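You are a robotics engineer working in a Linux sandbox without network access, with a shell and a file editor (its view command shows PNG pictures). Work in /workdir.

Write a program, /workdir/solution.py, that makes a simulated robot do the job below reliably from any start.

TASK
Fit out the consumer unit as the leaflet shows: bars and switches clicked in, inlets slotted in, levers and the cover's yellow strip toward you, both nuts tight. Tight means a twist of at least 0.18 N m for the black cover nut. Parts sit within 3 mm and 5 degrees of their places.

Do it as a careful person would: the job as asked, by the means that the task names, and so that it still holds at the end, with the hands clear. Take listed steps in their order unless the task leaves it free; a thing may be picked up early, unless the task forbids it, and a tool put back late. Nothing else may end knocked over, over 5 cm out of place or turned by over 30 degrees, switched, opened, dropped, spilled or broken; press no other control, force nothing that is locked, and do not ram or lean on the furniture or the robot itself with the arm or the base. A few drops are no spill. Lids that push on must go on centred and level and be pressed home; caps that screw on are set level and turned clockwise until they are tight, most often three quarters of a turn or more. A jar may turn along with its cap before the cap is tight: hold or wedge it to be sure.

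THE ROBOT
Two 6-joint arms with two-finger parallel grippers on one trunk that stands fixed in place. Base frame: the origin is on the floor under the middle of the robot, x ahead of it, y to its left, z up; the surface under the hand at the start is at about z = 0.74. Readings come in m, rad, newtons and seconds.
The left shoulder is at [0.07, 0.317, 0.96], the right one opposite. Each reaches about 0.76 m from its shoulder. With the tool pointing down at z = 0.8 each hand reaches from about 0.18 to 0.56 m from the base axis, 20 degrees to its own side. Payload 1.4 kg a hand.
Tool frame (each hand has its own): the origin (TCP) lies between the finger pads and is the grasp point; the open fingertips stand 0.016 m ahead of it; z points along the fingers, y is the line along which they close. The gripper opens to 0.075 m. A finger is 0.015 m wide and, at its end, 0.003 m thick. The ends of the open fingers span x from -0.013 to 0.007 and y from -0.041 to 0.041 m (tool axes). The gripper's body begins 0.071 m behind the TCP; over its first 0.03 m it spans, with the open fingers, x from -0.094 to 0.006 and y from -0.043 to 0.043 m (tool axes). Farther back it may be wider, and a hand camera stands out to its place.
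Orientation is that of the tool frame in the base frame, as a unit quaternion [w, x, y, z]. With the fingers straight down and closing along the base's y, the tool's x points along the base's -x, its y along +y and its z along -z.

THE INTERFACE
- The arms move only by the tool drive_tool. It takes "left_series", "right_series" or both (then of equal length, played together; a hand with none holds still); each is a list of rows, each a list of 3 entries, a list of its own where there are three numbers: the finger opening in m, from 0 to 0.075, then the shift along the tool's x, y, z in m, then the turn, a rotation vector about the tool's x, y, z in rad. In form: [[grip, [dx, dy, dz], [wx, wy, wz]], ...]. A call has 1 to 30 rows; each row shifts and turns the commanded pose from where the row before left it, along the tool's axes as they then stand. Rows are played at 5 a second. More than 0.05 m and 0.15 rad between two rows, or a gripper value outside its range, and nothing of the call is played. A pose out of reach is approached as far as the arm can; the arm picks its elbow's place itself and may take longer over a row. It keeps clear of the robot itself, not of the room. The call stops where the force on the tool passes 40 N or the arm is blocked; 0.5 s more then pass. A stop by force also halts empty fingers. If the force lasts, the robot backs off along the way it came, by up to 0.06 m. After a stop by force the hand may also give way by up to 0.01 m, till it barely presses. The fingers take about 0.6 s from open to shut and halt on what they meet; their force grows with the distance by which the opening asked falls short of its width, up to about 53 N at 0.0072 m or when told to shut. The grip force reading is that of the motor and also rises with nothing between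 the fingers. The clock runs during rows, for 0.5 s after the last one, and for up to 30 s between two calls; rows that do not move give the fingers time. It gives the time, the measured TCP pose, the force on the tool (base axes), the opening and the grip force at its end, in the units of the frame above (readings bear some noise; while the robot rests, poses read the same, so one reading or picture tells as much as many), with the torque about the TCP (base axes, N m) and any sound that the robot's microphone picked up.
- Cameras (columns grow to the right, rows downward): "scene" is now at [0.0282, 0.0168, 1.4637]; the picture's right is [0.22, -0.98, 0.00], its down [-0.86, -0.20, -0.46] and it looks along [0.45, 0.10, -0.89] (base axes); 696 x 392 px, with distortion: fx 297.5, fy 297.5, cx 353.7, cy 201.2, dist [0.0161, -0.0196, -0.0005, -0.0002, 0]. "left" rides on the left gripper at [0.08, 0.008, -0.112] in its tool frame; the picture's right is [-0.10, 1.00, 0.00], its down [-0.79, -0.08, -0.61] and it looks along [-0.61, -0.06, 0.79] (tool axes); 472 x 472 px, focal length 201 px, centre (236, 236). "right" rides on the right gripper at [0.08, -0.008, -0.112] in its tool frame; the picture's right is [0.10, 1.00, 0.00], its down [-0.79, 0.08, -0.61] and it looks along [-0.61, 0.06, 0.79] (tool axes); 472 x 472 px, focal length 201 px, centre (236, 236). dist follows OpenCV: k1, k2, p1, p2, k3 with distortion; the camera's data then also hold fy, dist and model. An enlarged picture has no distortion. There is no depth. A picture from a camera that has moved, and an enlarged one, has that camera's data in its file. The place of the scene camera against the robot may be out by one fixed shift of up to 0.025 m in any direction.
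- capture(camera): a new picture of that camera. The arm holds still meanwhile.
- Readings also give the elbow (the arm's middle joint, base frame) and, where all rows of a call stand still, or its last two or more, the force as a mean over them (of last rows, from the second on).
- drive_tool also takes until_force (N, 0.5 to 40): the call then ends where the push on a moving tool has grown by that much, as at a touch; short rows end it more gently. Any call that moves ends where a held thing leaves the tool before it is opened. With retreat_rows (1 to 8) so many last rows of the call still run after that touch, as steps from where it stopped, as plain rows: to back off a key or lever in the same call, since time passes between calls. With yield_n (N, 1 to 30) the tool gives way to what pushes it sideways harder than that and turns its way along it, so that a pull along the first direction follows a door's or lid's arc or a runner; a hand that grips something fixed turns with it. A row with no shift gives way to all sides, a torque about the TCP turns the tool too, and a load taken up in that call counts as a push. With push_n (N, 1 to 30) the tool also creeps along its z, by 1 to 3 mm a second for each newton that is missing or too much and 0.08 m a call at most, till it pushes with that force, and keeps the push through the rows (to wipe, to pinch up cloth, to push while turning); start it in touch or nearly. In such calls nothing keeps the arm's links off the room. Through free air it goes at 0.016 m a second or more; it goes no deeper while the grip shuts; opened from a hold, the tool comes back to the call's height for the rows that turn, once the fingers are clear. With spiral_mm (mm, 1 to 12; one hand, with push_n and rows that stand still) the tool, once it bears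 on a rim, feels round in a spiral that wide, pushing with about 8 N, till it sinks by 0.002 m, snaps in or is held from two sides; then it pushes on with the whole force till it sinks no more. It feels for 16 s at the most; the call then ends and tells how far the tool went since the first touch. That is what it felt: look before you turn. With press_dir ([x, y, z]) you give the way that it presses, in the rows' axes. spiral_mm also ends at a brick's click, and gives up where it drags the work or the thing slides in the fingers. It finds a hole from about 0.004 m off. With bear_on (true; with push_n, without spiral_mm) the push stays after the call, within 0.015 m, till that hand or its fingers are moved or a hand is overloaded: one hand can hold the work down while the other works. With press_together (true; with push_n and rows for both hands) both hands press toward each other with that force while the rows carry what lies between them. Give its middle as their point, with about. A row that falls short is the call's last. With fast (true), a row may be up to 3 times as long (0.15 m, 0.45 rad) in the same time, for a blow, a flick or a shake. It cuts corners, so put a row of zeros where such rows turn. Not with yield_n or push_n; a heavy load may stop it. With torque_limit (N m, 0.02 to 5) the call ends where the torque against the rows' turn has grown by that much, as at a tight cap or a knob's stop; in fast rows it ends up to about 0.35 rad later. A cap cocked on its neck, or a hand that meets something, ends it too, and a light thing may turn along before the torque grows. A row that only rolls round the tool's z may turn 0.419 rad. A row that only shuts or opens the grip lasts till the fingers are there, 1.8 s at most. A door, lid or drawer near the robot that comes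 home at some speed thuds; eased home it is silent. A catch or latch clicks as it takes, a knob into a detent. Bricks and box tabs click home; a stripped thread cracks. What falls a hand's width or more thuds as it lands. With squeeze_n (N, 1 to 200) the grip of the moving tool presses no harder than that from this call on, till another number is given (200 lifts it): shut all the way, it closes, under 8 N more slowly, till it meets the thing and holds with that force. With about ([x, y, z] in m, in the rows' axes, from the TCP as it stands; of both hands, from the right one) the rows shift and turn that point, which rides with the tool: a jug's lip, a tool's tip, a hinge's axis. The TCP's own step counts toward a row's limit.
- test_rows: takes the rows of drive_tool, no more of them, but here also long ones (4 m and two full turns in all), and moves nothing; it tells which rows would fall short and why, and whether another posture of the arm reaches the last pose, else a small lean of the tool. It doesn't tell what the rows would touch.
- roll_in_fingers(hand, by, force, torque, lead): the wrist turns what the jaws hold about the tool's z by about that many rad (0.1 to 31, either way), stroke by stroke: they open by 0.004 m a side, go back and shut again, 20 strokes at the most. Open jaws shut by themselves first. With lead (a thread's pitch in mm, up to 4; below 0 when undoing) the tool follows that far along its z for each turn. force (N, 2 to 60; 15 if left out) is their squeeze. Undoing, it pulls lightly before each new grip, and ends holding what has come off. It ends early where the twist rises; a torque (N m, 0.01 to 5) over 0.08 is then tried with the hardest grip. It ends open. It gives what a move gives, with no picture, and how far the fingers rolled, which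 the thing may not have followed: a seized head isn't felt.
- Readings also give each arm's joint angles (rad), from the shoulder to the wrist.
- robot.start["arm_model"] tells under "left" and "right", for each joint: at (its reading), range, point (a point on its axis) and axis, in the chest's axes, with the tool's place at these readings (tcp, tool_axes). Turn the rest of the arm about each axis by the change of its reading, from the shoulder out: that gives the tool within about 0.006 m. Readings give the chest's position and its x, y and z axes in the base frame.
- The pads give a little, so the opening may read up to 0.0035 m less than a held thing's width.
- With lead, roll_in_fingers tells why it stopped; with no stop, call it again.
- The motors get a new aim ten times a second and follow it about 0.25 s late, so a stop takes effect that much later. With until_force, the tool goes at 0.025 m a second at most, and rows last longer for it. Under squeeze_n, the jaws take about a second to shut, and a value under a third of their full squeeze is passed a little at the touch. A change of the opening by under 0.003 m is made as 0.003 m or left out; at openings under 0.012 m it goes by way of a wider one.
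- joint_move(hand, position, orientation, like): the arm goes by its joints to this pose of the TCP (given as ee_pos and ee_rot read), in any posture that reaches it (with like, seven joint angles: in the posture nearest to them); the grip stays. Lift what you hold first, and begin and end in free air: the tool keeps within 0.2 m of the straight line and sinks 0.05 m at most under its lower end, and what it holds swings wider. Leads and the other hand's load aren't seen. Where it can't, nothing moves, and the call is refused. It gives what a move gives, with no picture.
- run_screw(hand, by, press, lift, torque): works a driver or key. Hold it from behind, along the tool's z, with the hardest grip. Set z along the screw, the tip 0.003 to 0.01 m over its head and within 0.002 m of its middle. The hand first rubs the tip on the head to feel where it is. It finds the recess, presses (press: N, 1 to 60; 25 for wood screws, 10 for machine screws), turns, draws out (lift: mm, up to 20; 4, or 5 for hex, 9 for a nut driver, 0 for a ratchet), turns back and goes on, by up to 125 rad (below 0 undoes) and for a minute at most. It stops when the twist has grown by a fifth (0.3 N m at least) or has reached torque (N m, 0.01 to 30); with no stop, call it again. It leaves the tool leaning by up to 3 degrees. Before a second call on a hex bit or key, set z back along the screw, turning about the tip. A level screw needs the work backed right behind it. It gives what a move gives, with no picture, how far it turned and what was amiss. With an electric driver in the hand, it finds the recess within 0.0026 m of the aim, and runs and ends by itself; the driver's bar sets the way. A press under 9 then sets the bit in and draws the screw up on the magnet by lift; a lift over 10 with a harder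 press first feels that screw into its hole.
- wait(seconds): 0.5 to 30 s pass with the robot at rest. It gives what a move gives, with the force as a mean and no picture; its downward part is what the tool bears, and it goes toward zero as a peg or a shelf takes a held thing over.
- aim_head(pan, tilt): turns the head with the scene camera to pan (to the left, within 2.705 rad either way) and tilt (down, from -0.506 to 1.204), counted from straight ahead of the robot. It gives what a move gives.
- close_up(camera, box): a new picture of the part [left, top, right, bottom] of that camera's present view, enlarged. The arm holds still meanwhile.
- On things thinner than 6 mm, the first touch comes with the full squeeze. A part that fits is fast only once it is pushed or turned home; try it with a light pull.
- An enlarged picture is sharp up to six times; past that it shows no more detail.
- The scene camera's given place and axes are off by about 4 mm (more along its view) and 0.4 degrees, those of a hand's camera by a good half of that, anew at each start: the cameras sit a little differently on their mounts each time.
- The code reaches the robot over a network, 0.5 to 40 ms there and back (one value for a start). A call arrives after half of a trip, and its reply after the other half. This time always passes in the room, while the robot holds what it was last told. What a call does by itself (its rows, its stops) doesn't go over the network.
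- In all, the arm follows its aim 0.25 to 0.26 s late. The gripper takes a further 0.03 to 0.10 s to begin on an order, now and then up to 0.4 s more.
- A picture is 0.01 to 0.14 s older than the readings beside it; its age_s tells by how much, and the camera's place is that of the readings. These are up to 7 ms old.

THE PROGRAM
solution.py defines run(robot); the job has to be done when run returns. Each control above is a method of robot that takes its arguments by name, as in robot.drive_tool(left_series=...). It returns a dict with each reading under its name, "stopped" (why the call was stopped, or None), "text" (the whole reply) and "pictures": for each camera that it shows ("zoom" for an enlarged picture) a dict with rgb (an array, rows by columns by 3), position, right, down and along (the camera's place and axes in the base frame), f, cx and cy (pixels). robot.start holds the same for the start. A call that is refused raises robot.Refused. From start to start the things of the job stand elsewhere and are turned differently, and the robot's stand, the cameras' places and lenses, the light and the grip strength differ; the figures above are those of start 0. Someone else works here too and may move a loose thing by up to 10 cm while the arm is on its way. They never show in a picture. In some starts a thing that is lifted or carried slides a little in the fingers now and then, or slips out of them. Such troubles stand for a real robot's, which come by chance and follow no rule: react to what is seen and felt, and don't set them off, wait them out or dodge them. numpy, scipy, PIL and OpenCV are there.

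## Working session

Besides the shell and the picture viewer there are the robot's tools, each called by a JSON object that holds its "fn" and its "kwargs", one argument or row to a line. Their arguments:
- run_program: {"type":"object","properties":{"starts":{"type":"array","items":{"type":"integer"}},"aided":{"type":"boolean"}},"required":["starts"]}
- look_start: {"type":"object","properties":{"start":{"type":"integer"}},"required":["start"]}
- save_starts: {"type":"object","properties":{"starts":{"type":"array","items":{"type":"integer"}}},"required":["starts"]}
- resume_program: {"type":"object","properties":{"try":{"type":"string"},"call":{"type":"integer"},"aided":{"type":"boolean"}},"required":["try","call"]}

Start 0 reads:
clock: 0.0
left_ee_pos: [0.1549, 0.5376, 0.9824]
left_ee_rot: [-0.009, -0.002, 1.0, 0.001]
left_wrist_force: [-0.3, -0.5, 0.0]
left_ft_torque: [-0.02, 0.01, 0.01]
left_gripper_width: 0.0751
left_gripper_force: 0.1
left_joint angles: [-1.031, 0.019, 0.0, 1.799, 1.33, 1.588, -1.028]
left_elbow: [0.0731, 0.3222, 1.224]
right_ee_pos: [0.2703, 0.0317, 0.9864]
right_ee_rot: [-0.003, -0.003, 1.0, 0.009]
right_wrist_force: [0.3, -0.1, 0.0]
right_ft_torque: [-0.04, 0.01, 0.02]
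right_gripper_width: 0.0751
right_gripper_force: 0.1
right_joint angles: [0.911, 0.593, 0.0, 1.026, 1.51, 1.557, 0.908]
right_elbow: [0.1631, -0.167, 1.179]
chest position: [0.0, -0.0001, 0.9602]
chest axes: [[1.0, 0.0, 0.0], [0.0, 1.0, 0.0], [0.0, 0.0, 1.0]]
head pan, tilt: [0.223, 1.089]
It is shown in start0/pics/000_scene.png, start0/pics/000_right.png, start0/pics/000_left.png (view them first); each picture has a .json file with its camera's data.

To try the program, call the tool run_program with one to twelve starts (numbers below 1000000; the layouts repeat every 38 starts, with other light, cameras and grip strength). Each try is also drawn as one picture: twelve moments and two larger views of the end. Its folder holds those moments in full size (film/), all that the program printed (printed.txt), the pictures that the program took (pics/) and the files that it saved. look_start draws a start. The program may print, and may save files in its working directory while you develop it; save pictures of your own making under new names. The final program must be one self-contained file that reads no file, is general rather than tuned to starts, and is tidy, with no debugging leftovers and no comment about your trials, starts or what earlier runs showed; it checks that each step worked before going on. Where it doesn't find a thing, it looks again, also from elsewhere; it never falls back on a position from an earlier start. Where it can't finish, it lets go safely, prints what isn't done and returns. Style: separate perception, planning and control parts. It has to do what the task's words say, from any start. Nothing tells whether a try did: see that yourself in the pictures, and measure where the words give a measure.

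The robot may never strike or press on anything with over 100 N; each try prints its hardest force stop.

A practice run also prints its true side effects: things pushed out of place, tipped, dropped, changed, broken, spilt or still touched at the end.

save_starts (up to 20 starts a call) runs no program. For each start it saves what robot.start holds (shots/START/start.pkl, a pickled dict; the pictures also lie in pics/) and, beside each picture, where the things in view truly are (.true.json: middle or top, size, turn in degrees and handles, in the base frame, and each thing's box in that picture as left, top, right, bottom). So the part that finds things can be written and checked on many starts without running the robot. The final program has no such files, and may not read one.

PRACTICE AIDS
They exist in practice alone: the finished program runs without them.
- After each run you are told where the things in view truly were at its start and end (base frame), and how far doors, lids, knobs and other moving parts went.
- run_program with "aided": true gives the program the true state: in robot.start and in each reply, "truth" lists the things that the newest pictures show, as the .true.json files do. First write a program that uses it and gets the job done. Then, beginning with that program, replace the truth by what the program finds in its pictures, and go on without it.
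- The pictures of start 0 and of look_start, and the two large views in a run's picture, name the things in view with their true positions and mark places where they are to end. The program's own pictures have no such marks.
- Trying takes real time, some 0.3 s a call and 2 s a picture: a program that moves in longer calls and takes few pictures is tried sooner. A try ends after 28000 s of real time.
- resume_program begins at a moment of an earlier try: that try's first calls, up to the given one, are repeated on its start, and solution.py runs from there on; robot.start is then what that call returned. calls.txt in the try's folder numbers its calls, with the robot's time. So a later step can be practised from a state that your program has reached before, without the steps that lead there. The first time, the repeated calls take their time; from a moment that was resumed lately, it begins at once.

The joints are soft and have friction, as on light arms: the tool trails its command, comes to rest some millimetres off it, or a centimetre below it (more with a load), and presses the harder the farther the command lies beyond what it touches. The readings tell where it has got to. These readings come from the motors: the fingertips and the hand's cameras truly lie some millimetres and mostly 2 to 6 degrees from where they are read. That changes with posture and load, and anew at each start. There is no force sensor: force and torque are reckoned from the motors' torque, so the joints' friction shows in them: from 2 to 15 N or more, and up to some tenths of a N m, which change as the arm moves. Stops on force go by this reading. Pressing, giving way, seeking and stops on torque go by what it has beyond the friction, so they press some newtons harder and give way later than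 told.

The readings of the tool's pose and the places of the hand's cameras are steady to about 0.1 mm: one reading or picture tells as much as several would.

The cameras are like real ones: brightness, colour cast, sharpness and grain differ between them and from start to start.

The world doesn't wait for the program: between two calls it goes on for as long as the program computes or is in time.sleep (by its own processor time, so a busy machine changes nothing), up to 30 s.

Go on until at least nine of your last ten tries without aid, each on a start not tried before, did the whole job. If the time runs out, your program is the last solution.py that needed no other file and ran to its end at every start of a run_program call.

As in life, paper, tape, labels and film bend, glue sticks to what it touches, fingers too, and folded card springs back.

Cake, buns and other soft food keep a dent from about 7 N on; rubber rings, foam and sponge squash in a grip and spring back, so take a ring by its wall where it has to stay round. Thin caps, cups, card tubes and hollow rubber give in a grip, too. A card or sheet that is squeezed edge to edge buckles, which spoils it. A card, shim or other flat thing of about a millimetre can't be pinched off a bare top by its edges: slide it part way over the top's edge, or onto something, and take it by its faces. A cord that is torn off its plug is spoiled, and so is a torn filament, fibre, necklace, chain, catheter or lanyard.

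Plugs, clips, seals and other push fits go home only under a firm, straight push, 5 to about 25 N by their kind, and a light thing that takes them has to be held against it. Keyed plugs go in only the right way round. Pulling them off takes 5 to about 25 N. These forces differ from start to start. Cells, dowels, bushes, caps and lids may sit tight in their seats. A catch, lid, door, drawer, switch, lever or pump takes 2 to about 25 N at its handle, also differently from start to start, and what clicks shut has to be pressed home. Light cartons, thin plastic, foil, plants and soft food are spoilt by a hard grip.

```bash
cd /workdir; ls -laR . | head -50; cat start0/pics/*.json; nproc; free -g; python3 -V
```

```text
.:
total 16
drwxr-xr-x  4 agent agent 4096 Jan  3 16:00 .
drwxr-xr-x 22 root  root  4096 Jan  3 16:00 ..
drwxr-xr-x  2 agent agent 4096 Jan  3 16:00 pics
drwxr-xr-x  3 agent agent 4096 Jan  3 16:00 start0

./pics:
total 8
drwxr-xr-x 2 agent agent 4096 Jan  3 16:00 .
drwxr-xr-x 4 agent agent 4096 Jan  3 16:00 ..

./start0:
total 12
drwxr-xr-x 3 agent agent 4096 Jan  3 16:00 .
drwxr-xr-x 4 agent agent 4096 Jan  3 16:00 ..
drwxr-xr-x 2 agent agent 4096 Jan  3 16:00 pics

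./start0/pics:
total 1020
drwxr-xr-x 2 agent agent   4096 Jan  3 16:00 .
drwxr-xr-x 3 agent agent   4096 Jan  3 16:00 ..
-rw-r--r-- 1 agent agent    197 Jan  1  1970 000_left.json
-rw-r--r-- 1 agent agent 310759 Jan  1  1970 000_left.png
-rw-r--r-- 1 agent agent    197 Jan  1  1970 000_right.json
-rw-r--r-- 1 agent agent 338715 Jan  1  1970 000_right.png
-rw-r--r-- 1 agent agent    278 Jan  1  1970 000_scene.json
-rw-r--r-- 1 agent agent 370804 Jan  1  1970 000_scene.png
{"position": [0.0774, 0.5446, 1.0959], "right": [0.0929, 0.9956, 0.0003], "down": [0.7975, -0.0746, 0.5986], "along": [0.596, -0.0554, -0.801], "f": 201.0, "cx": 236.0, "cy": 236.0, "age_s": 0.019}{"position": [0.1927, 0.0227, 1.0985], "right": [-0.1024, 0.9945, 0.0179], "down": [0.7885, 0.0702, 0.611], "along": [0.6064, 0.0766, -0.7914], "f": 201.0, "cx": 236.0, "cy": 236.0, "age_s": 0.017}{"position": [0.0282, 0.0168, 1.4637], "right": [0.2214, -0.9752, 0.0], "down": [-0.8639, -0.1961, -0.4639], "along": [0.4524, 0.1027, -0.8859], "f": 297.5, "cx": 353.7, "cy": 201.2, "fy": 297.5, "dist": [0.0161, -0.0196, -0.0005, -0.0002, 0], "model": "radial", "age_s": 0.021}2
               total        used        free      shared  buff/cache   available
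Mem:               3           0           3           0           0           3
Swap:              0           0           0
Python 3.13.15
```

View /workdir/start0/pics/000_scene.png

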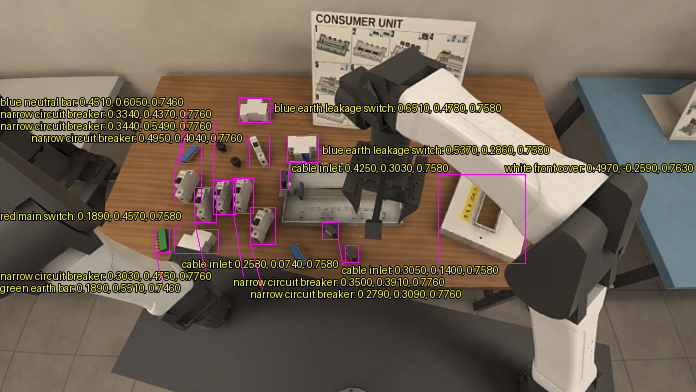

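View /workdir/start0/pics/000_right.png

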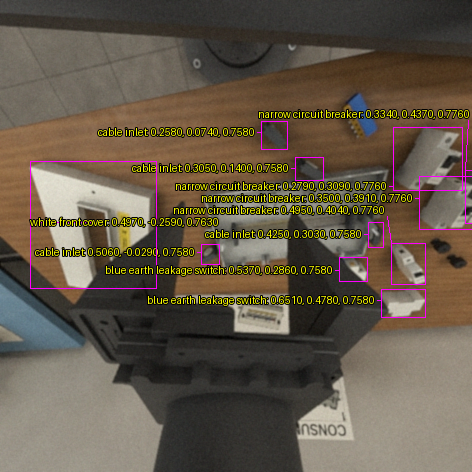

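View /workdir/start0/pics/000_left.png

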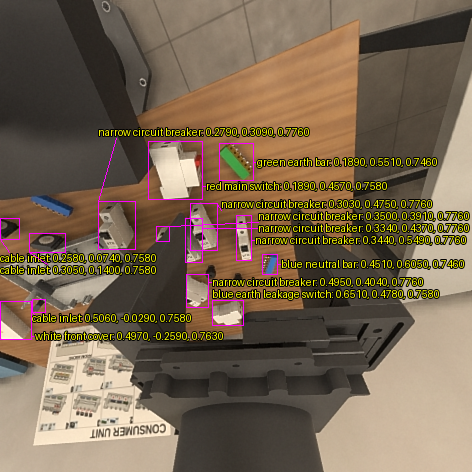

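{"fn": "save_starts", "kwargs": {
  "starts": [0,1,2,3,4,5,6,7,8,9,10,11,12,13,14,15,16,17,18,19]
}}

```text
shots/0: start.pkl, pics/000_scene.true.json, pics/000_right.true.json, pics/000_left.true.json
shots/1: start.pkl, pics/000_scene.true.json, pics/000_right.true.json, pics/000_left.true.json
shots/2: start.pkl, pics/000_scene.true.json, pics/000_right.true.json, pics/000_left.true.json
shots/3: start.pkl, pics/000_scene.true.json, pics/000_right.true.json, pics/000_left.true.json
shots/4: start.pkl, pics/000_scene.true.json, pics/000_right.true.json, pics/000_left.true.json
shots/5: start.pkl, pics/000_scene.true.json, pics/000_right.true.json, pics/000_left.true.json
shots/6: start.pkl, pics/000_scene.true.json, pics/000_right.true.json, pics/000_left.true.json
shots/7: start.pkl, pics/000_scene.true.json, pics/000_right.true.json, pics/000_left.true.json
shots/8: start.pkl, pics/000_scene.true.json, pics/000_right.true.json, pics/000_left.true.json
shots/9: start.pkl, pics/000_scene.true.json, pics/000_right.true.json, pics/000_left.true.json
shots/10: start.pkl, pics/000_scene.true.json, pics/000_right.true.json, pics/000_left.true.json
shots/11: start.pkl, pics/000_scene.true.json, pics/000_right.true.json, pics/000_left.true.json
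shots/12: start.pkl, pics/000_scene.true.json, pics/000_right.true.json, pics/000_left.true.json
shots/13: start.pkl, pics/000_scene.true.json, pics/000_right.true.json, pics/000_left.true.json
shots/14: start.pkl, pics/000_scene.true.json, pics/000_right.true.json, pics/000_left.true.json
shots/15: start.pkl, pics/000_scene.true.json, pics/000_right.true.json, pics/000_left.true.json
shots/16: start.pkl, pics/000_scene.true.json, pics/000_right.true.json, pics/000_left.true.json
shots/17: start.pkl, pics/000_scene.true.json, pics/000_right.true.json, pics/000_left.true.json
shots/18: start.pkl, pics/000_scene.true.json, pics/000_right.true.json, pics/000_left.true.json
shots/19: start.pkl, pics/000_scene.true.json, pics/000_right.true.json, pics/000_left.true.json
```

{"fn": "look_start", "kwargs": {
  "start": 1
}}

```text
clock: 0.0
left_ee_pos: [0.2663, 0.4589, 0.9836]
left_ee_rot: [-0.003, -0.004, 1.0, 0.004]
left_wrist_force: [1.0, 1.0, 0.0]
left_ft_torque: [0.0, -0.02, 0.0]
left_gripper_width: 0.075
left_gripper_force: 0.0
left_joint angles: [-0.562, 0.094, 0.0, 1.712, 1.337, 1.58, -0.553]
left_elbow: [0.0979, 0.3239, 1.2229]
right_ee_pos: [0.3144, -0.1174, 0.9852]
right_ee_rot: [0.008, -0.003, 1.0, -0.001]
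right_wrist_force: [0.5, 0.0, 0.9]
right_ft_torque: [0.01, 0.0, -0.01]
right_gripper_width: 0.075
right_gripper_force: 0.0
right_joint angles: [0.553, 0.288, 0.0, 1.471, 1.37, 1.58, 0.548]
right_elbow: [0.1412, -0.25, 1.213]
chest position: [0.0001, -0.0, 0.9601]
chest axes: [[1.0, 0.0005, 0.0], [-0.0005, 1.0, 0.0], [0.0, 0.0, 1.0]]
head pan, tilt: [-0.131, 0.918]
pictures: runs/002_start1/pics/000_scene.png, runs/002_start1/pics/000_right.png, runs/002_start1/pics/000_left.png
```

```bash
cd /workdir; python3 -c "
import pickle, json
d=pickle.load(open('shots/0/start.pkl','rb'))
for k,v in d.items():
    if k=='pictures':
        for c,p in v.items(): print(c,{a:(b if a!='rgb' else b.shape) for a,b in p.items()})
    else: print(k,v)
"; cat shots/0/pics/000_scene.true.json; python3 -c "
import cv2, scipy, numpy; print(cv2.__version__, scipy.__version__, numpy.__version__)"; pip list 2>/dev/null; which gcc g++ cc clang
```

```text
stopped None
text clock: 0.0
left_ee_pos: [0.1549, 0.5376, 0.9824]
left_ee_rot: [-0.009, -0.002, 1.0, 0.001]
left_wrist_force: [-0.3, -0.5, 0.0]
left_ft_torque: [-0.02, 0.01, 0.01]
left_gripper_width: 0.0751
left_gripper_force: 0.1
left_joint angles: [-1.031, 0.019, 0.0, 1.799, 1.33, 1.588, -1.028]
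left_elbow: [0.0731, 0.3222, 1.224]
right_ee_pos: [0.2703, 0.0317, 0.9864]
right_ee_rot: [-0.003, -0.003, 1.0, 0.009]
right_wrist_force: [0.3, -0.1, 0.0]
right_ft_torque: [-0.04, 0.01, 0.02]
right_gripper_width: 0.0751
right_gripper_force: 0.1
right_joint angles: [0.911, 0.593, 0.0, 1.026, 1.51, 1.557, 0.908]
right_elbow: [0.1631, -0.167, 1.179]
chest position: [0.0, -0.0001, 0.9602]
chest axes: [[1.0, 0.0, 0.0], [0.0, 1.0, 0.0], [0.0, 0.0, 1.0]]
head pan, tilt: [0.223, 1.089]
clock 0.0
left_ee_pos [0.1549, 0.5376, 0.9824]
left_ee_rot [-0.009, -0.002, 1.0, 0.001]
left_wrist_force [-0.3, -0.5, 0.0]
left_ft_torque [-0.02, 0.01, 0.01]
left_gripper_width 0.0751
left_gripper_force 0.1
left_joint angles [-1.031, 0.019, 0.0, 1.799, 1.33, 1.588, -1.028]
left_elbow [0.0731, 0.3222, 1.224]
right_ee_pos [0.2703, 0.0317, 0.9864]
right_ee_rot [-0.003, -0.003, 1.0, 0.009]
right_wrist_force [0.3, -0.1, 0.0]
right_ft_torque [-0.04, 0.01, 0.02]
right_gripper_width 0.0751
right_gripper_force 0.1
right_joint angles [0.911, 0.593, 0.0, 1.026, 1.51, 1.557, 0.908]
right_elbow [0.1631, -0.167, 1.179]
chest position [0.0, -0.0001, 0.9602]
chest axes [[1.0, 0.0, 0.0], [0.0, 1.0, 0.0], [0.0, 0.0, 1.0]]
head pan, tilt [0.223, 1.089]
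scene {'position': array([0.0282, 0.0168, 1.4637]), 'right': array([ 0.2214, -0.9752,  0.    ]), 'down': array([-0.8639, -0.1961, -0.4639]), 'along': array([ 0.4524,  0.1027, -0.8859]), 'f': 297.5, 'cx': 353.7, 'cy': 201.2, 'fy': 297.5, 'dist': array([ 0.0161, -0.0196, -0.0005, -0.0002,  0.    ]), 'model': 'radial', 'age_s': 0.021, 'rgb': (392, 696, 3)}
right {'position': array([0.1927, 0.0227, 1.0985]), 'right': array([-0.1024,  0.9945,  0.0179]), 'down': array([0.7885, 0.0702, 0.611 ]), 'along': array([ 0.6064,  0.0766, -0.7914]), 'f': 201.0, 'cx': 236.0, 'cy': 236.0, 'age_s': 0.017, 'rgb': (472, 472, 3)}
left {'position': array([0.0774, 0.5446, 1.0959]), 'right': array([9.290e-02, 9.956e-01, 3.000e-04]), 'down': array([ 0.7975, -0.0746,  0.5986]), 'along': array([ 0.596 , -0.0554, -0.801 ]), 'f': 201.0, 'cx': 236.0, 'cy': 236.0, 'age_s': 0.019, 'rgb': (472, 472, 3)}
arm_model {'left': {'at': [-1.03219, 0.01972, 0.0, 1.79926, 1.33046, 1.58773, -1.028], 'range': [[-2.58309, 3.01942], [-1.53589, 2.05949], [0.0, 0.0], [0.03491, 3.05433], [-1.53589, 1.53589], [0.03491, 3.10669], [-2.05949, 2.05949]], 'point': [[0.06, 0.3, -0.0409], [0.0703, 0.3172, 0.0], [0.0703, 0.3172, 0.0], [0.0729, 0.3216, 0.2639], [0.2023, 0.5382, 0.2619], [0.2223, 0.5716, 0.1876], [0.2013, 0.5377, 0.1526]], 'axis': [[0.0, 0.0, -1.0], [-0.8585, 0.5129, 0.0], [0.0, 0.0, 0.0], [-0.8585, 0.5129, 0.0], [-0.8585, 0.5129, 0.0], [0.5129, 0.8584, -0.0078], [0.0185, -0.002, 0.9998]], 'slides': [False, False, False, False, False, False, False], 'tcp': [0.1549, 0.5378, 0.0225], 'tool_axes': [[-0.9998, -0.0042, 0.0185], [-0.0042, 1.0, 0.0021], [-0.0185, 0.002, -0.9998]]}, 'right': {'at': [0.91159, 0.59394, 0.0, 1.02643, 1.50971, 1.55631, 0.9074], 'range': [[-2.58309, 3.01942], [-1.53589, 2.05949], [0.0, 0.0], [0.03491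, 3.05433], [-1.53589, 1.53589], [0.03491, 3.10669], [-2.05949, 2.05949]], 'point': [[0.06, -0.3, -0.0409], [0.0722, -0.2842, 0.0], [0.0722, -0.2842, 0.0], [0.1627, -0.1674, 0.2188], [0.3144, 0.0284, 0.2665], [0.3391, 0.0603, 0.193], [0.3148, 0.0297, 0.1573]], 'axis': [[0.0, 0.0, 1.0], [-0.7905, 0.6125, 0.0], [0.0, 0.0, 0.0], [-0.7905, 0.6125, 0.0], [-0.7905, 0.6125, 0.0], [-0.6124, -0.7904, -0.0114], [-0.0045, 0.0179, -0.9998]], 'slides': [False, False, False, False, False, False, False], 'tcp': [0.2702, 0.0318, 0.0265], 'tool_axes': [[-1.0, -0.0044, 0.0044], [-0.0043, 0.9998, 0.0179], [-0.0045, 0.0179, -0.9998]]}}
{"time_s": 0.0, "things": [{"name": "cable inlet", "centre": [0.425, 0.303, 0.758], "size": [0.044, 0.014, 0.036], "yaw": 15.0, "tilt": 0, "foot_top_z": [0.74, 0.776], "box": [280, 169, 288, 189]}, {"name": "cable inlet", "centre": [0.506, -0.029, 0.758], "size": [0.044, 0.014, 0.036], "yaw": -53.0, "tilt": 0, "foot_top_z": [0.74, 0.776]}, {"name": "cable inlet", "centre": [0.258, 0.074, 0.758], "size": [0.044, 0.014, 0.036], "yaw": -127.0, "tilt": 0, "foot_top_z": [0.74, 0.776], "box": [345, 245, 358, 262]}, {"name": "cable inlet", "centre": [0.305, 0.14, 0.758], "size": [0.044, 0.014, 0.036], "yaw": -113.0, "tilt": 0, "foot_top_z": [0.74, 0.776], "box": [322, 222, 338, 239]}, {"name": "white front cover", "centre": [0.497, -0.259, 0.763], "size": [0.31, 0.19, 0.046], "yaw": 166.0, "tilt": 0, "foot_top_z": [0.74, 0.786], "box": [438, 174, 525, 263]}, {"name": "red main switch", "centre": [0.189, 0.457, 0.758], "size": [0.036, 0.082, 0.073], "yaw": 89.0, "tilt": 90, "foot_top_z": [0.74, 0.776], "box": [174, 229, 218, 253]}, {"name": "blue earth leakage switch", "centre": [0.651, 0.478, 0.758], "size": [0.036, 0.082, 0.073], "yaw": 16.0, "tilt": 90, "foot_top_z":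 [0.74, 0.776], "box": [239, 98, 270, 122]}, {"name": "narrow circuit breaker", "centre": [0.495, 0.404, 0.776], "size": [0.018, 0.082, 0.073], "yaw": -50.0, "tilt": 0, "foot_top_z": [0.74, 0.813], "box": [249, 135, 269, 167]}, {"name": "narrow circuit breaker", "centre": [0.344, 0.549, 0.776], "size": [0.018, 0.082, 0.073], "yaw": -86.0, "tilt": 0, "foot_top_z": [0.74, 0.813], "box": [174, 169, 201, 203]}, {"name": "narrow circuit breaker", "centre": [0.303, 0.475, 0.776], "size": [0.018, 0.082, 0.073], "yaw": -78.0, "tilt": 0, "foot_top_z": [0.74, 0.813], "box": [194, 187, 216, 222]}, {"name": "blue earth leakage switch", "centre": [0.537, 0.286, 0.758], "size": [0.036, 0.082, 0.073], "yaw": -164.0, "tilt": 90, "foot_top_z": [0.74, 0.776], "box": [287, 135, 318, 162]}, {"name": "narrow circuit breaker", "centre": [0.334, 0.437, 0.776], "size": [0.018, 0.082, 0.073], "yaw": -79.0, "tilt": 0, "foot_top_z": [0.74, 0.813], "box": [213, 180, 235, 214]}, {"name": "narrow circuit breaker", "centre": [0.35, 0.391, 0.776], "size": [0.018, 0.082, 0.073], "yaw": -83.0, "tilt": 0, "foot_top_z": [0.74, 0.813], "box": [233, 178, 253, 213]}, {"name": "narrow circuit breaker", "centre": [0.279, 0.309, 0.776], "size": [0.018, 0.082, 0.073], "yaw": -94.0, "tilt": 0, "foot_top_z": [0.74, 0.813], "box": [250, 207, 275, 244]}, {"name": "green earth bar", "centre": [0.189, 0.551, 0.746], "size": [0.06, 0.013, 0.024], "yaw": -145.0, "tilt": 90, "foot_top_z": [0.74, 0.753], "box": [155, 227, 169, 252]}, {"name": "blue neutral bar", "centre": [0.451, 0.605, 0.746], "size": [0.06, 0.013, 0.024], "yaw": -13.0, "tilt": 90, "foot_top_z": [0.74, 0.753], "box": [180, 145, 201, 163]}]}4.12.0 1.16.1 2.3.5which: no gcc in (/usr/local/sbin:/usr/local/bin:/usr/sbin:/usr/bin:/sbin:/bin)
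which: no g++ in (/usr/local/sbin:/usr/local/bin:/usr/sbin:/usr/bin:/sbin:/bin)
which: no cc in (/usr/local/sbin:/usr/local/bin:/usr/sbin:/usr/bin:/sbin:/bin)
which: no clang in (/usr/local/sbin:/usr/local/bin:/usr/sbin:/usr/bin:/sbin:/bin)
```

View /workdir/runs/002_start1/pics/000_scene.png

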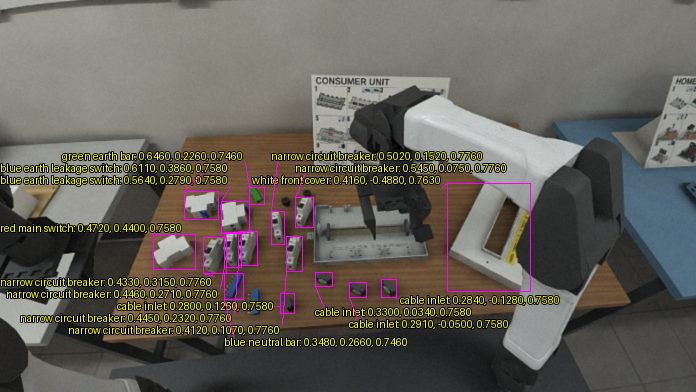

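{"fn": "save_starts", "kwargs": {
  "starts": [20,21,22,23,24,25,26,27,28,29,30,31,32,33,34,35,36,37,38,39]
}}

```text
shots/20: start.pkl, pics/000_scene.true.json, pics/000_right.true.json, pics/000_left.true.json
shots/21: start.pkl, pics/000_scene.true.json, pics/000_right.true.json, pics/000_left.true.json
shots/22: start.pkl, pics/000_scene.true.json, pics/000_right.true.json, pics/000_left.true.json
shots/23: start.pkl, pics/000_scene.true.json, pics/000_right.true.json, pics/000_left.true.json
shots/24: start.pkl, pics/000_scene.true.json, pics/000_right.true.json, pics/000_left.true.json
shots/25: start.pkl, pics/000_scene.true.json, pics/000_right.true.json, pics/000_left.true.json
shots/26: start.pkl, pics/000_scene.true.json, pics/000_right.true.json, pics/000_left.true.json
shots/27: start.pkl, pics/000_scene.true.json, pics/000_right.true.json, pics/000_left.true.json
shots/28: start.pkl, pics/000_scene.true.json, pics/000_right.true.json, pics/000_left.true.json
shots/29: start.pkl, pics/000_scene.true.json, pics/000_right.true.json, pics/000_left.true.json
shots/30: start.pkl, pics/000_scene.true.json, pics/000_right.true.json, pics/000_left.true.json
shots/31: start.pkl, pics/000_scene.true.json, pics/000_right.true.json, pics/000_left.true.json
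shots/32: start.pkl, pics/000_scene.true.json, pics/000_right.true.json, pics/000_left.true.json
shots/33: start.pkl, pics/000_scene.true.json, pics/000_right.true.json, pics/000_left.true.json
shots/34: start.pkl, pics/000_scene.true.json, pics/000_right.true.json, pics/000_left.true.json
shots/35: start.pkl, pics/000_scene.true.json, pics/000_right.true.json, pics/000_left.true.json
shots/36: start.pkl, pics/000_scene.true.json, pics/000_right.true.json, pics/000_left.true.json
shots/37: start.pkl, pics/000_scene.true.json, pics/000_right.true.json, pics/000_left.true.json
shots/38: start.pkl, pics/000_scene.true.json, pics/000_right.true.json, pics/000_left.true.json
shots/39: start.pkl, pics/000_scene.true.json, pics/000_right.true.json, pics/000_left.true.json
```

```bash
cd /workdir; python3 -c "
import json,glob
for s in range(0,6):
    th={}
    for c in ['scene','left','right']:
        for t in json.load(open(f'shots/{s}/pics/000_{c}.true.json'))['things']:
            th[(t['name'],tuple(t['centre']))]=t
    print('start',s)
    for k in sorted(th): 
        t=th[k]; print('  ',{a:b for a,b in t.items() if a not in('box','foot_top_z')})
"
```

```text
start 0
   {'name': 'blue earth leakage switch', 'centre': [0.537, 0.286, 0.758], 'size': [0.036, 0.082, 0.073], 'yaw': -164.0, 'tilt': 90}
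   {'name': 'blue earth leakage switch', 'centre': [0.651, 0.478, 0.758], 'size': [0.036, 0.082, 0.073], 'yaw': 16.0, 'tilt': 90}
   {'name': 'blue neutral bar', 'centre': [0.451, 0.605, 0.746], 'size': [0.06, 0.013, 0.024], 'yaw': -13.0, 'tilt': 90}
   {'name': 'cable inlet', 'centre': [0.258, 0.074, 0.758], 'size': [0.044, 0.014, 0.036], 'yaw': -127.0, 'tilt': 0}
   {'name': 'cable inlet', 'centre': [0.305, 0.14, 0.758], 'size': [0.044, 0.014, 0.036], 'yaw': -113.0, 'tilt': 0}
   {'name': 'cable inlet', 'centre': [0.425, 0.303, 0.758], 'size': [0.044, 0.014, 0.036], 'yaw': 15.0, 'tilt': 0}
   {'name': 'cable inlet', 'centre': [0.506, -0.029, 0.758], 'size': [0.044, 0.014, 0.036], 'yaw': -53.0, 'tilt': 0}
   {'name': 'green earth bar', 'centre': [0.189, 0.551, 0.746], 'size': [0.06, 0.013, 0.024], 'yaw': -145.0, 'tilt': 90}
   {'name': 'narrow circuit breaker', 'centre': [0.279, 0.309, 0.776], 'size': [0.018, 0.082, 0.073], 'yaw': -94.0, 'tilt': 0}
   {'name': 'narrow circuit breaker', 'centre': [0.303, 0.475, 0.776], 'size': [0.018, 0.082, 0.073], 'yaw': -78.0, 'tilt': 0}
   {'name': 'narrow circuit breaker', 'centre': [0.334, 0.437, 0.776], 'size': [0.018, 0.082, 0.073], 'yaw': -79.0, 'tilt': 0}
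   {'name': 'narrow circuit breaker', 'centre': [0.344, 0.549, 0.776], 'size': [0.018, 0.082, 0.073], 'yaw': -86.0, 'tilt': 0}
   {'name': 'narrow circuit breaker', 'centre': [0.35, 0.391, 0.776], 'size': [0.018, 0.082, 0.073], 'yaw': -83.0, 'tilt': 0}
   {'name': 'narrow circuit breaker', 'centre': [0.495, 0.404, 0.776], 'size': [0.018, 0.082, 0.073], 'yaw': -50.0, 'tilt': 0}
   {'name': 'red main switch', 'centre': [0.189, 0.457, 0.758], 'size': [0.036, 0.082, 0.073], 'yaw': 89.0, 'tilt': 90}
   {'name': 'white front cover', 'centre': [0.497, -0.259, 0.763], 'size': [0.31, 0.19, 0.046], 'yaw': 166.0, 'tilt': 0}
start 1
   {'name': 'blue earth leakage switch', 'centre': [0.564, 0.279, 0.758], 'size': [0.036, 0.082, 0.073], 'yaw': -79.0, 'tilt': 90}
   {'name': 'blue earth leakage switch', 'centre': [0.611, 0.386, 0.758], 'size': [0.036, 0.082, 0.073], 'yaw': -174.0, 'tilt': 90}
   {'name': 'blue neutral bar', 'centre': [0.348, 0.266, 0.746], 'size': [0.06, 0.013, 0.024], 'yaw': 163.0, 'tilt': 90}
   {'name': 'cable inlet', 'centre': [0.28, 0.126, 0.758], 'size': [0.044, 0.014, 0.036], 'yaw': 31.0, 'tilt': 0}
   {'name': 'cable inlet', 'centre': [0.284, -0.128, 0.758], 'size': [0.044, 0.014, 0.036], 'yaw': 36.0, 'tilt': 0}
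   {'name': 'cable inlet', 'centre': [0.291, -0.05, 0.758], 'size': [0.044, 0.014, 0.036], 'yaw': -121.0, 'tilt': 0}
   {'name': 'cable inlet', 'centre': [0.33, 0.034, 0.758], 'size': [0.044, 0.014, 0.036], 'yaw': -116.0, 'tilt': 0}
   {'name': 'green earth bar', 'centre': [0.646, 0.226, 0.746], 'size': [0.06, 0.013, 0.024], 'yaw': 25.0, 'tilt': 90}
   {'name': 'narrow circuit breaker', 'centre': [0.412, 0.107, 0.776], 'size': [0.018, 0.082, 0.073], 'yaw': -105.0, 'tilt': 0}
   {'name': 'narrow circuit breaker', 'centre': [0.433, 0.315, 0.776], 'size': [0.018, 0.082, 0.073], 'yaw': -108.0, 'tilt': 0}
   {'name': 'narrow circuit breaker', 'centre': [0.445, 0.232, 0.776], 'size': [0.018, 0.082, 0.073], 'yaw': -102.0, 'tilt': 0}
   {'name': 'narrow circuit breaker', 'centre': [0.446, 0.271, 0.776], 'size': [0.018, 0.082, 0.073], 'yaw': -94.0, 'tilt': 0}
   {'name': 'narrow circuit breaker', 'centre': [0.502, 0.152, 0.776], 'size': [0.018, 0.082, 0.073], 'yaw': -83.0, 'tilt': 0}
   {'name': 'narrow circuit breaker', 'centre': [0.545, 0.075, 0.776], 'size': [0.018, 0.082, 0.073], 'yaw': -115.0, 'tilt': 0}
   {'name': 'red main switch', 'centre': [0.472, 0.44, 0.758], 'size': [0.036, 0.082, 0.073], 'yaw': 33.0, 'tilt': 90}
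   {'name': 'white front cover', 'centre': [0.416, -0.488, 0.763], 'size': [0.31, 0.19, 0.046], 'yaw': -41.0, 'tilt': 0}
start 2
   {'name': 'blue earth leakage switch', 'centre': [0.629, 0.223, 0.776], 'size': [0.036, 0.082, 0.073], 'yaw': -100.0, 'tilt': 0}
   {'name': 'blue earth leakage switch', 'centre': [0.817, 0.262, 0.758], 'size': [0.036, 0.082, 0.073], 'yaw': 5.0, 'tilt': 90}
   {'name': 'blue neutral bar', 'centre': [0.539, 0.468, 0.746], 'size': [0.06, 0.013, 0.024], 'yaw': 114.0, 'tilt': 90}
   {'name': 'cable inlet', 'centre': [0.347, 0.044, 0.758], 'size': [0.044, 0.014, 0.036], 'yaw': -38.0, 'tilt': 0}
   {'name': 'cable inlet', 'centre': [0.361, -0.202, 0.758], 'size': [0.044, 0.014, 0.036], 'yaw': -34.0, 'tilt': 0}
   {'name': 'cable inlet', 'centre': [0.368, -0.059, 0.758], 'size': [0.044, 0.014, 0.036], 'yaw': 119.0, 'tilt': 0}
   {'name': 'cable inlet', 'centre': [0.408, 0.007, 0.758], 'size': [0.044, 0.014, 0.036], 'yaw': 50.0, 'tilt': 0}
   {'name': 'green earth bar', 'centre': [0.366, 0.3, 0.746], 'size': [0.06, 0.013, 0.024], 'yaw': 165.0, 'tilt': 90}
   {'name': 'narrow circuit breaker', 'centre': [0.403, 0.215, 0.776], 'size': [0.018, 0.082, 0.073], 'yaw': -93.0, 'tilt': 0}
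   {'name': 'narrow circuit breaker', 'centre': [0.478, 0.337, 0.776], 'size': [0.018, 0.082, 0.073], 'yaw': -92.0, 'tilt': 0}
   {'name': 'narrow circuit breaker', 'centre': [0.51, 0.39, 0.776], 'size': [0.018, 0.082, 0.073], 'yaw': -82.0, 'tilt': 0}
   {'name': 'narrow circuit breaker', 'centre': [0.535, 0.278, 0.776], 'size': [0.018, 0.082, 0.073], 'yaw': -85.0, 'tilt': 0}
   {'name': 'narrow circuit breaker', 'centre': [0.541, 0.182, 0.776], 'size': [0.018, 0.082, 0.073], 'yaw': -105.0, 'tilt': 0}
   {'name': 'narrow circuit breaker', 'centre': [0.69, 0.111, 0.776], 'size': [0.018, 0.082, 0.073], 'yaw': -67.0, 'tilt': 0}
   {'name': 'red main switch', 'centre': [0.683, 0.314, 0.758], 'size': [0.036, 0.082, 0.073], 'yaw': -88.0, 'tilt': 90}
   {'name': 'white front cover', 'centre': [0.449, -0.42, 0.763], 'size': [0.31, 0.19, 0.046], 'yaw': 157.0, 'tilt': 0}
start 3
   {'name': 'blue earth leakage switch', 'centre': [0.364, 0.096, 0.758], 'size': [0.036, 0.082, 0.073], 'yaw': 97.0, 'tilt': 90}
   {'name': 'blue earth leakage switch', 'centre': [0.659, 0.273, 0.776], 'size': [0.036, 0.082, 0.073], 'yaw': -94.0, 'tilt': 0}
   {'name': 'blue neutral bar', 'centre': [0.313, 0.381, 0.746], 'size': [0.06, 0.013, 0.024], 'yaw': -147.0, 'tilt': 90}
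   {'name': 'cable inlet', 'centre': [0.357, -0.29, 0.758], 'size': [0.044, 0.014, 0.036], 'yaw': -167.0, 'tilt': 0}
   {'name': 'cable inlet', 'centre': [0.385, -0.044, 0.758], 'size': [0.044, 0.014, 0.036], 'yaw': 57.0, 'tilt': 0}
   {'name': 'cable inlet', 'centre': [0.517, -0.233, 0.758], 'size': [0.044, 0.014, 0.036], 'yaw': 160.0, 'tilt': 0}
   {'name': 'cable inlet', 'centre': [0.658, 0.02, 0.758], 'size': [0.044, 0.014, 0.036], 'yaw': -162.0, 'tilt': 0}
   {'name': 'green earth bar', 'centre': [0.385, 0.184, 0.746], 'size': [0.06, 0.013, 0.024], 'yaw': 93.0, 'tilt': 90}
   {'name': 'narrow circuit breaker', 'centre': [0.347, 0.275, 0.776], 'size': [0.018, 0.082, 0.073], 'yaw': -111.0, 'tilt': 0}
   {'name': 'narrow circuit breaker', 'centre': [0.441, 0.424, 0.776], 'size': [0.018, 0.082, 0.073], 'yaw': -57.0, 'tilt': 0}
   {'name': 'narrow circuit breaker', 'centre': [0.478, 0.301, 0.776], 'size': [0.018, 0.082, 0.073], 'yaw': -107.0, 'tilt': 0}
   {'name': 'narrow circuit breaker', 'centre': [0.484, 0.222, 0.776], 'size': [0.018, 0.082, 0.073], 'yaw': -87.0, 'tilt': 0}
   {'name': 'narrow circuit breaker', 'centre': [0.485, 0.18, 0.776], 'size': [0.018, 0.082, 0.073], 'yaw': -80.0, 'tilt': 0}
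   {'name': 'narrow circuit breaker', 'centre': [0.589, 0.177, 0.776], 'size': [0.018, 0.082, 0.073], 'yaw': -91.0, 'tilt': 0}
   {'name': 'red main switch', 'centre': [0.65, 0.397, 0.758], 'size': [0.036, 0.082, 0.073], 'yaw': -109.0, 'tilt': 90}
   {'name': 'white front cover', 'centre': [0.585, -0.404, 0.763], 'size': [0.31, 0.19, 0.046], 'yaw': -169.0, 'tilt': 0}
start 4
   {'name': 'blue earth leakage switch', 'centre': [0.607, 0.292, 0.776], 'size': [0.036, 0.082, 0.073], 'yaw': -82.0, 'tilt': 0}
   {'name': 'blue earth leakage switch', 'centre': [0.612, 0.46, 0.758], 'size': [0.036, 0.082, 0.073], 'yaw': 97.0, 'tilt': 90}
   {'name': 'blue neutral bar', 'centre': [0.319, 0.48, 0.746], 'size': [0.06, 0.013, 0.024], 'yaw': 61.0, 'tilt': 90}
   {'name': 'cable inlet', 'centre': [0.358, 0.011, 0.758], 'size': [0.044, 0.014, 0.036], 'yaw': 33.0, 'tilt': 0}
   {'name': 'cable inlet', 'centre': [0.359, 0.173, 0.758], 'size': [0.044, 0.014, 0.036], 'yaw': 36.0, 'tilt': 0}
   {'name': 'cable inlet', 'centre': [0.379, -0.09, 0.758], 'size': [0.044, 0.014, 0.036], 'yaw': -175.0, 'tilt': 0}
   {'name': 'cable inlet', 'centre': [0.408, -0.17, 0.758], 'size': [0.044, 0.014, 0.036], 'yaw': 154.0, 'tilt': 0}
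   {'name': 'green earth bar', 'centre': [0.638, 0.379, 0.746], 'size': [0.06, 0.013, 0.024], 'yaw': 22.0, 'tilt': 90}
   {'name': 'narrow circuit breaker', 'centre': [0.379, 0.419, 0.776], 'size': [0.018, 0.082, 0.073], 'yaw': -80.0, 'tilt': 0}
   {'name': 'narrow circuit breaker', 'centre': [0.396, 0.374, 0.776], 'size': [0.018, 0.082, 0.073], 'yaw': -78.0, 'tilt': 0}
   {'name': 'narrow circuit breaker', 'centre': [0.479, 0.256, 0.776], 'size': [0.018, 0.082, 0.073], 'yaw': -102.0, 'tilt': 0}
   {'name': 'narrow circuit breaker', 'centre': [0.489, 0.314, 0.776], 'size': [0.018, 0.082, 0.073], 'yaw': -89.0, 'tilt': 0}
   {'name': 'narrow circuit breaker', 'centre': [0.521, 0.387, 0.776], 'size': [0.018, 0.082, 0.073], 'yaw': -81.0, 'tilt': 0}
   {'name': 'narrow circuit breaker', 'centre': [0.612, 0.225, 0.776], 'size': [0.018, 0.082, 0.073], 'yaw': -69.0, 'tilt': 0}
   {'name': 'red main switch', 'centre': [0.401, 0.539, 0.758], 'size': [0.036, 0.082, 0.073], 'yaw': 12.0, 'tilt': 90}
   {'name': 'white front cover', 'centre': [0.568, -0.348, 0.763], 'size': [0.31, 0.19, 0.046], 'yaw': 29.0, 'tilt': 0}
start 5
   {'name': 'blue earth leakage switch', 'centre': [0.588, 0.411, 0.758], 'size': [0.036, 0.082, 0.073], 'yaw': 81.0, 'tilt': 90}
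   {'name': 'blue earth leakage switch', 'centre': [0.735, 0.183, 0.758], 'size': [0.036, 0.082, 0.073], 'yaw': -41.0, 'tilt': 90}
   {'name': 'blue neutral bar', 'centre': [0.506, 0.122, 0.746], 'size': [0.06, 0.013, 0.024], 'yaw': 161.0, 'tilt': 90}
   {'name': 'cable inlet', 'centre': [0.296, 0.21, 0.758], 'size': [0.044, 0.014, 0.036], 'yaw': -30.0, 'tilt': 0}
   {'name': 'cable inlet', 'centre': [0.306, -0.163, 0.758], 'size': [0.044, 0.014, 0.036], 'yaw': -93.0, 'tilt': 0}
   {'name': 'cable inlet', 'centre': [0.306, -0.013, 0.758], 'size': [0.044, 0.014, 0.036], 'yaw': -144.0, 'tilt': 0}
   {'name': 'cable inlet', 'centre': [0.388, -0.207, 0.758], 'size': [0.044, 0.014, 0.036], 'yaw': -79.0, 'tilt': 0}
   {'name': 'green earth bar', 'centre': [0.298, 0.35, 0.746], 'size': [0.06, 0.013, 0.024], 'yaw': 163.0, 'tilt': 90}
   {'name': 'narrow circuit breaker', 'centre': [0.323, 0.077, 0.776], 'size': [0.018, 0.082, 0.073], 'yaw': -79.0, 'tilt': 0}
   {'name': 'narrow circuit breaker', 'centre': [0.352, 0.15, 0.776], 'size': [0.018, 0.082, 0.073], 'yaw': -75.0, 'tilt': 0}
   {'name': 'narrow circuit breaker', 'centre': [0.414, 0.274, 0.776], 'size': [0.018, 0.082, 0.073], 'yaw': -89.0, 'tilt': 0}
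   {'name': 'narrow circuit breaker', 'centre': [0.427, 0.368, 0.776], 'size': [0.018, 0.082, 0.073], 'yaw': -61.0, 'tilt': 0}
   {'name': 'narrow circuit breaker', 'centre': [0.447, 0.197, 0.776], 'size': [0.018, 0.082, 0.073], 'yaw': -89.0, 'tilt': 0}
   {'name': 'narrow circuit breaker', 'centre': [0.645, 0.062, 0.776], 'size': [0.018, 0.082, 0.073], 'yaw': -50.0, 'tilt': 0}
   {'name': 'red main switch', 'centre': [0.6, 0.217, 0.758], 'size': [0.036, 0.082, 0.073], 'yaw': 53.0, 'tilt': 90}
   {'name': 'white front cover', 'centre': [0.449, -0.471, 0.763], 'size': [0.31, 0.19, 0.046], 'yaw': 180.0, 'tilt': 0}
```

```bash
mkdir -p /workdir/dev; cd /workdir; cat > solution.py <<'EOF'
import numpy as np, pickle
from scipy.spatial.transform import Rotation as Ro
def run(robot):
    r=robot.joint_move(hand='right',position=[0.15,-0.55,1.0],orientation=[0,0,1,0])
    print(r['text'])
    r=robot.capture(camera='scene')
    print(r['text'])
    print(r.keys())
    print(r.get('truth'))
    for box in [[305,5,485,135],[305,20,395,80],[390,20,480,80],[305,70,395,130],[390,70,480,130],[270,150,410,240],[140,90,290,180],[140,170,290,260],[270,200,400,280],[400,160,540,270]]:
        r=robot.close_up(camera='scene',box=box)
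        print(r['text'], {k:(v if k!='rgb' else v.shape) for k,v in r['pictures']['zoom'].items()})
EOF
```

```text
(no output)
```

{"fn": "run_program", "kwargs": {
  "starts": [0],
  "aided": true
}}

```text
start 0: the program ran to its end; ended at 3 s after 12 calls; force stops 0; side effects: none; picture: runs/004_start0/film.png
truly, at the start (base frame, m): cable inlet middle [0.425, 0.303, 0.758], turned 15.0 degrees; cable inlet middle [0.506, -0.029, 0.758], turned -53.0 degrees; cable inlet middle [0.258, 0.074, 0.758], turned -127.0 degrees; cable inlet middle [0.305, 0.14, 0.758], turned -113.0 degrees; white front cover middle [0.497, -0.259, 0.763], turned 166.0 degrees; red main switch middle [0.189, 0.457, 0.758], turned 89.0 degrees; blue earth leakage switch middle [0.651, 0.478, 0.758], turned 16.0 degrees; narrow circuit breaker middle [0.495, 0.404, 0.776], turned -50.0 degrees; narrow circuit breaker middle [0.344, 0.549, 0.776], turned -86.0 degrees; narrow circuit breaker middle [0.303, 0.475, 0.776], turned -78.0 degrees; blue earth leakage switch middle [0.537, 0.286, 0.758], turned -164.0 degrees; narrow circuit breaker middle [0.334, 0.437, 0.776], turned -79.0 degrees; narrow circuit breaker middle [0.35, 0.391, 0.776], turned -83.0 degrees; narrow circuit breaker middle [0.279, 0.309, 0.776], turned -94.0 degrees; green earth bar middle [0.189, 0.551, 0.746], turned -145.0 degrees; blue neutral bar middle [0.451, 0.605, 0.746], turned -13.0 degrees
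truly, at the end (base frame, m): cable inlet middle [0.425, 0.303, 0.758], turned 15.0 degrees; cable inlet middle [0.506, -0.029, 0.758], turned -53.0 degrees; cable inlet middle [0.258, 0.074, 0.758], turned -127.0 degrees; cable inlet middle [0.305, 0.14, 0.758], turned -113.0 degrees; white front cover middle [0.497, -0.259, 0.763], turned 166.0 degrees; red main switch middle [0.189, 0.457, 0.758], turned 89.0 degrees; blue earth leakage switch middle [0.651, 0.478, 0.758], turned 16.0 degrees; narrow circuit breaker middle [0.495, 0.404, 0.776], turned -50.0 degrees; narrow circuit breaker middle [0.344, 0.549, 0.776], turned -86.0 degrees; narrow circuit breaker middle [0.303, 0.475, 0.776], turned -78.0 degrees; blue earth leakage switch middle [0.537, 0.286, 0.758], turned -164.0 degrees; narrow circuit breaker middle [0.334, 0.437, 0.776], turned -79.0 degrees; narrow circuit breaker middle [0.35, 0.391, 0.776], turned -83.0 degrees; narrow circuit breaker middle [0.279, 0.309, 0.776], turned -94.0 degrees; green earth bar middle [0.189, 0.551, 0.746], turned -145.0 degrees; blue neutral bar middle [0.451, 0.605, 0.746], turned -13.0 degrees
: 1943.8, 'cx': 371.9, 'cy': 1178.7, 'age_s': 0.041, 'rgb': (390, 696, 3)}
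6.51 times; it has an f, cx and cy of its own {'position': array([0.0281, 0.0168, 1.4637]), 'right': array([ 0.2213, -0.9752,  0.    ]), 'down': array([-0.8639, -0.1961, -0.4639]), 'along': array([ 0.4524,  0.1027, -0.8859]), 'f': 1938.1, 'cx': -180.0, 'cy': 1175.8, 'age_s': 0.024, 'rgb': (390, 696, 3)}
6.52 times; it has an f, cx and cy of its own {'position': array([0.0281, 0.0168, 1.4637]), 'right': array([ 0.2213, -0.9752,  0.    ]), 'down': array([-0.8639, -0.1961, -0.4639]), 'along': array([ 0.4524,  0.1027, -0.8859]), 'f': 1940.9, 'cx': 371.8, 'cy': 853.1, 'age_s': 0.031, 'rgb': (390, 696, 3)}
6.51 times; it has an f, cx and cy of its own {'position': array([0.0281, 0.0168, 1.4637]), 'right': array([ 0.2213, -0.9752,  0.    ]), 'down': array([-0.8639, -0.1961, -0.4639]), 'along': array([ 0.4524,  0.1027, -0.8859]), 'f': 1938.1, 'cx': -180.2, 'cy': 851.8, 'age_s': 0.015, 'rgb': (390, 696, 3)}
4.33 times; it has an f, cx and cy of its own {'position': array([0.0281, 0.0168, 1.4637]), 'right': array([ 0.2214, -0.9752,  0.    ]), 'down': array([-0.8639, -0.1961, -0.4639]), 'along': array([ 0.4524,  0.1027, -0.8859]), 'f': 1288.3, 'cx': 407.0, 'cy': 221.3, 'age_s': 0.022, 'rgb': (390, 696, 3)}
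4.34 times; it has an f, cx and cy of its own {'position': array([0.0281, 0.0168, 1.4637]), 'right': array([ 0.2214, -0.9752,  0.    ]), 'down': array([-0.8639, -0.1961, -0.4639]), 'along': array([ 0.4524,  0.1027, -0.8859]), 'f': 1290.8, 'cx': 947.9, 'cy': 480.8, 'age_s': 0.028, 'rgb': (390, 696, 3)}
4.33 times; it has an f, cx and cy of its own {'position': array([0.0281, 0.0168, 1.4637]), 'right': array([ 0.2214, -0.9752,  0.    ]), 'down': array([-0.8639, -0.1961, -0.4639]), 'along': array([ 0.4524,  0.1027, -0.8859]), 'f': 1289.5, 'cx': 947.5, 'cy': 134.8, 'age_s': 0.022, 'rgb': (390, 696, 3)}
4.87 times; it has an f, cx and cy of its own {'position': array([0.0281, 0.0168, 1.4637]), 'right': array([ 0.2214, -0.9752,  0.    ]), 'down': array([-0.8639, -0.1961, -0.4639]), 'along': array([ 0.4524,  0.1027, -0.8859]), 'f': 1448.8, 'cx': 438.8, 'cy': 5.9, 'age_s': 0.029, 'rgb': (390, 696, 3)}
3.54 times; it has an f, cx and cy of its own {'position': array([0.0281, 0.0168, 1.4637]), 'right': array([ 0.2214, -0.9752,  0.    ]), 'down': array([-0.8639, -0.1961, -0.4639]), 'along': array([ 0.4524,  0.1027, -0.8859]), 'f': 1054.6, 'cx': -63.3, 'cy': 145.9, 'age_s': 0.045, 'rgb': (390, 696, 3)}
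```

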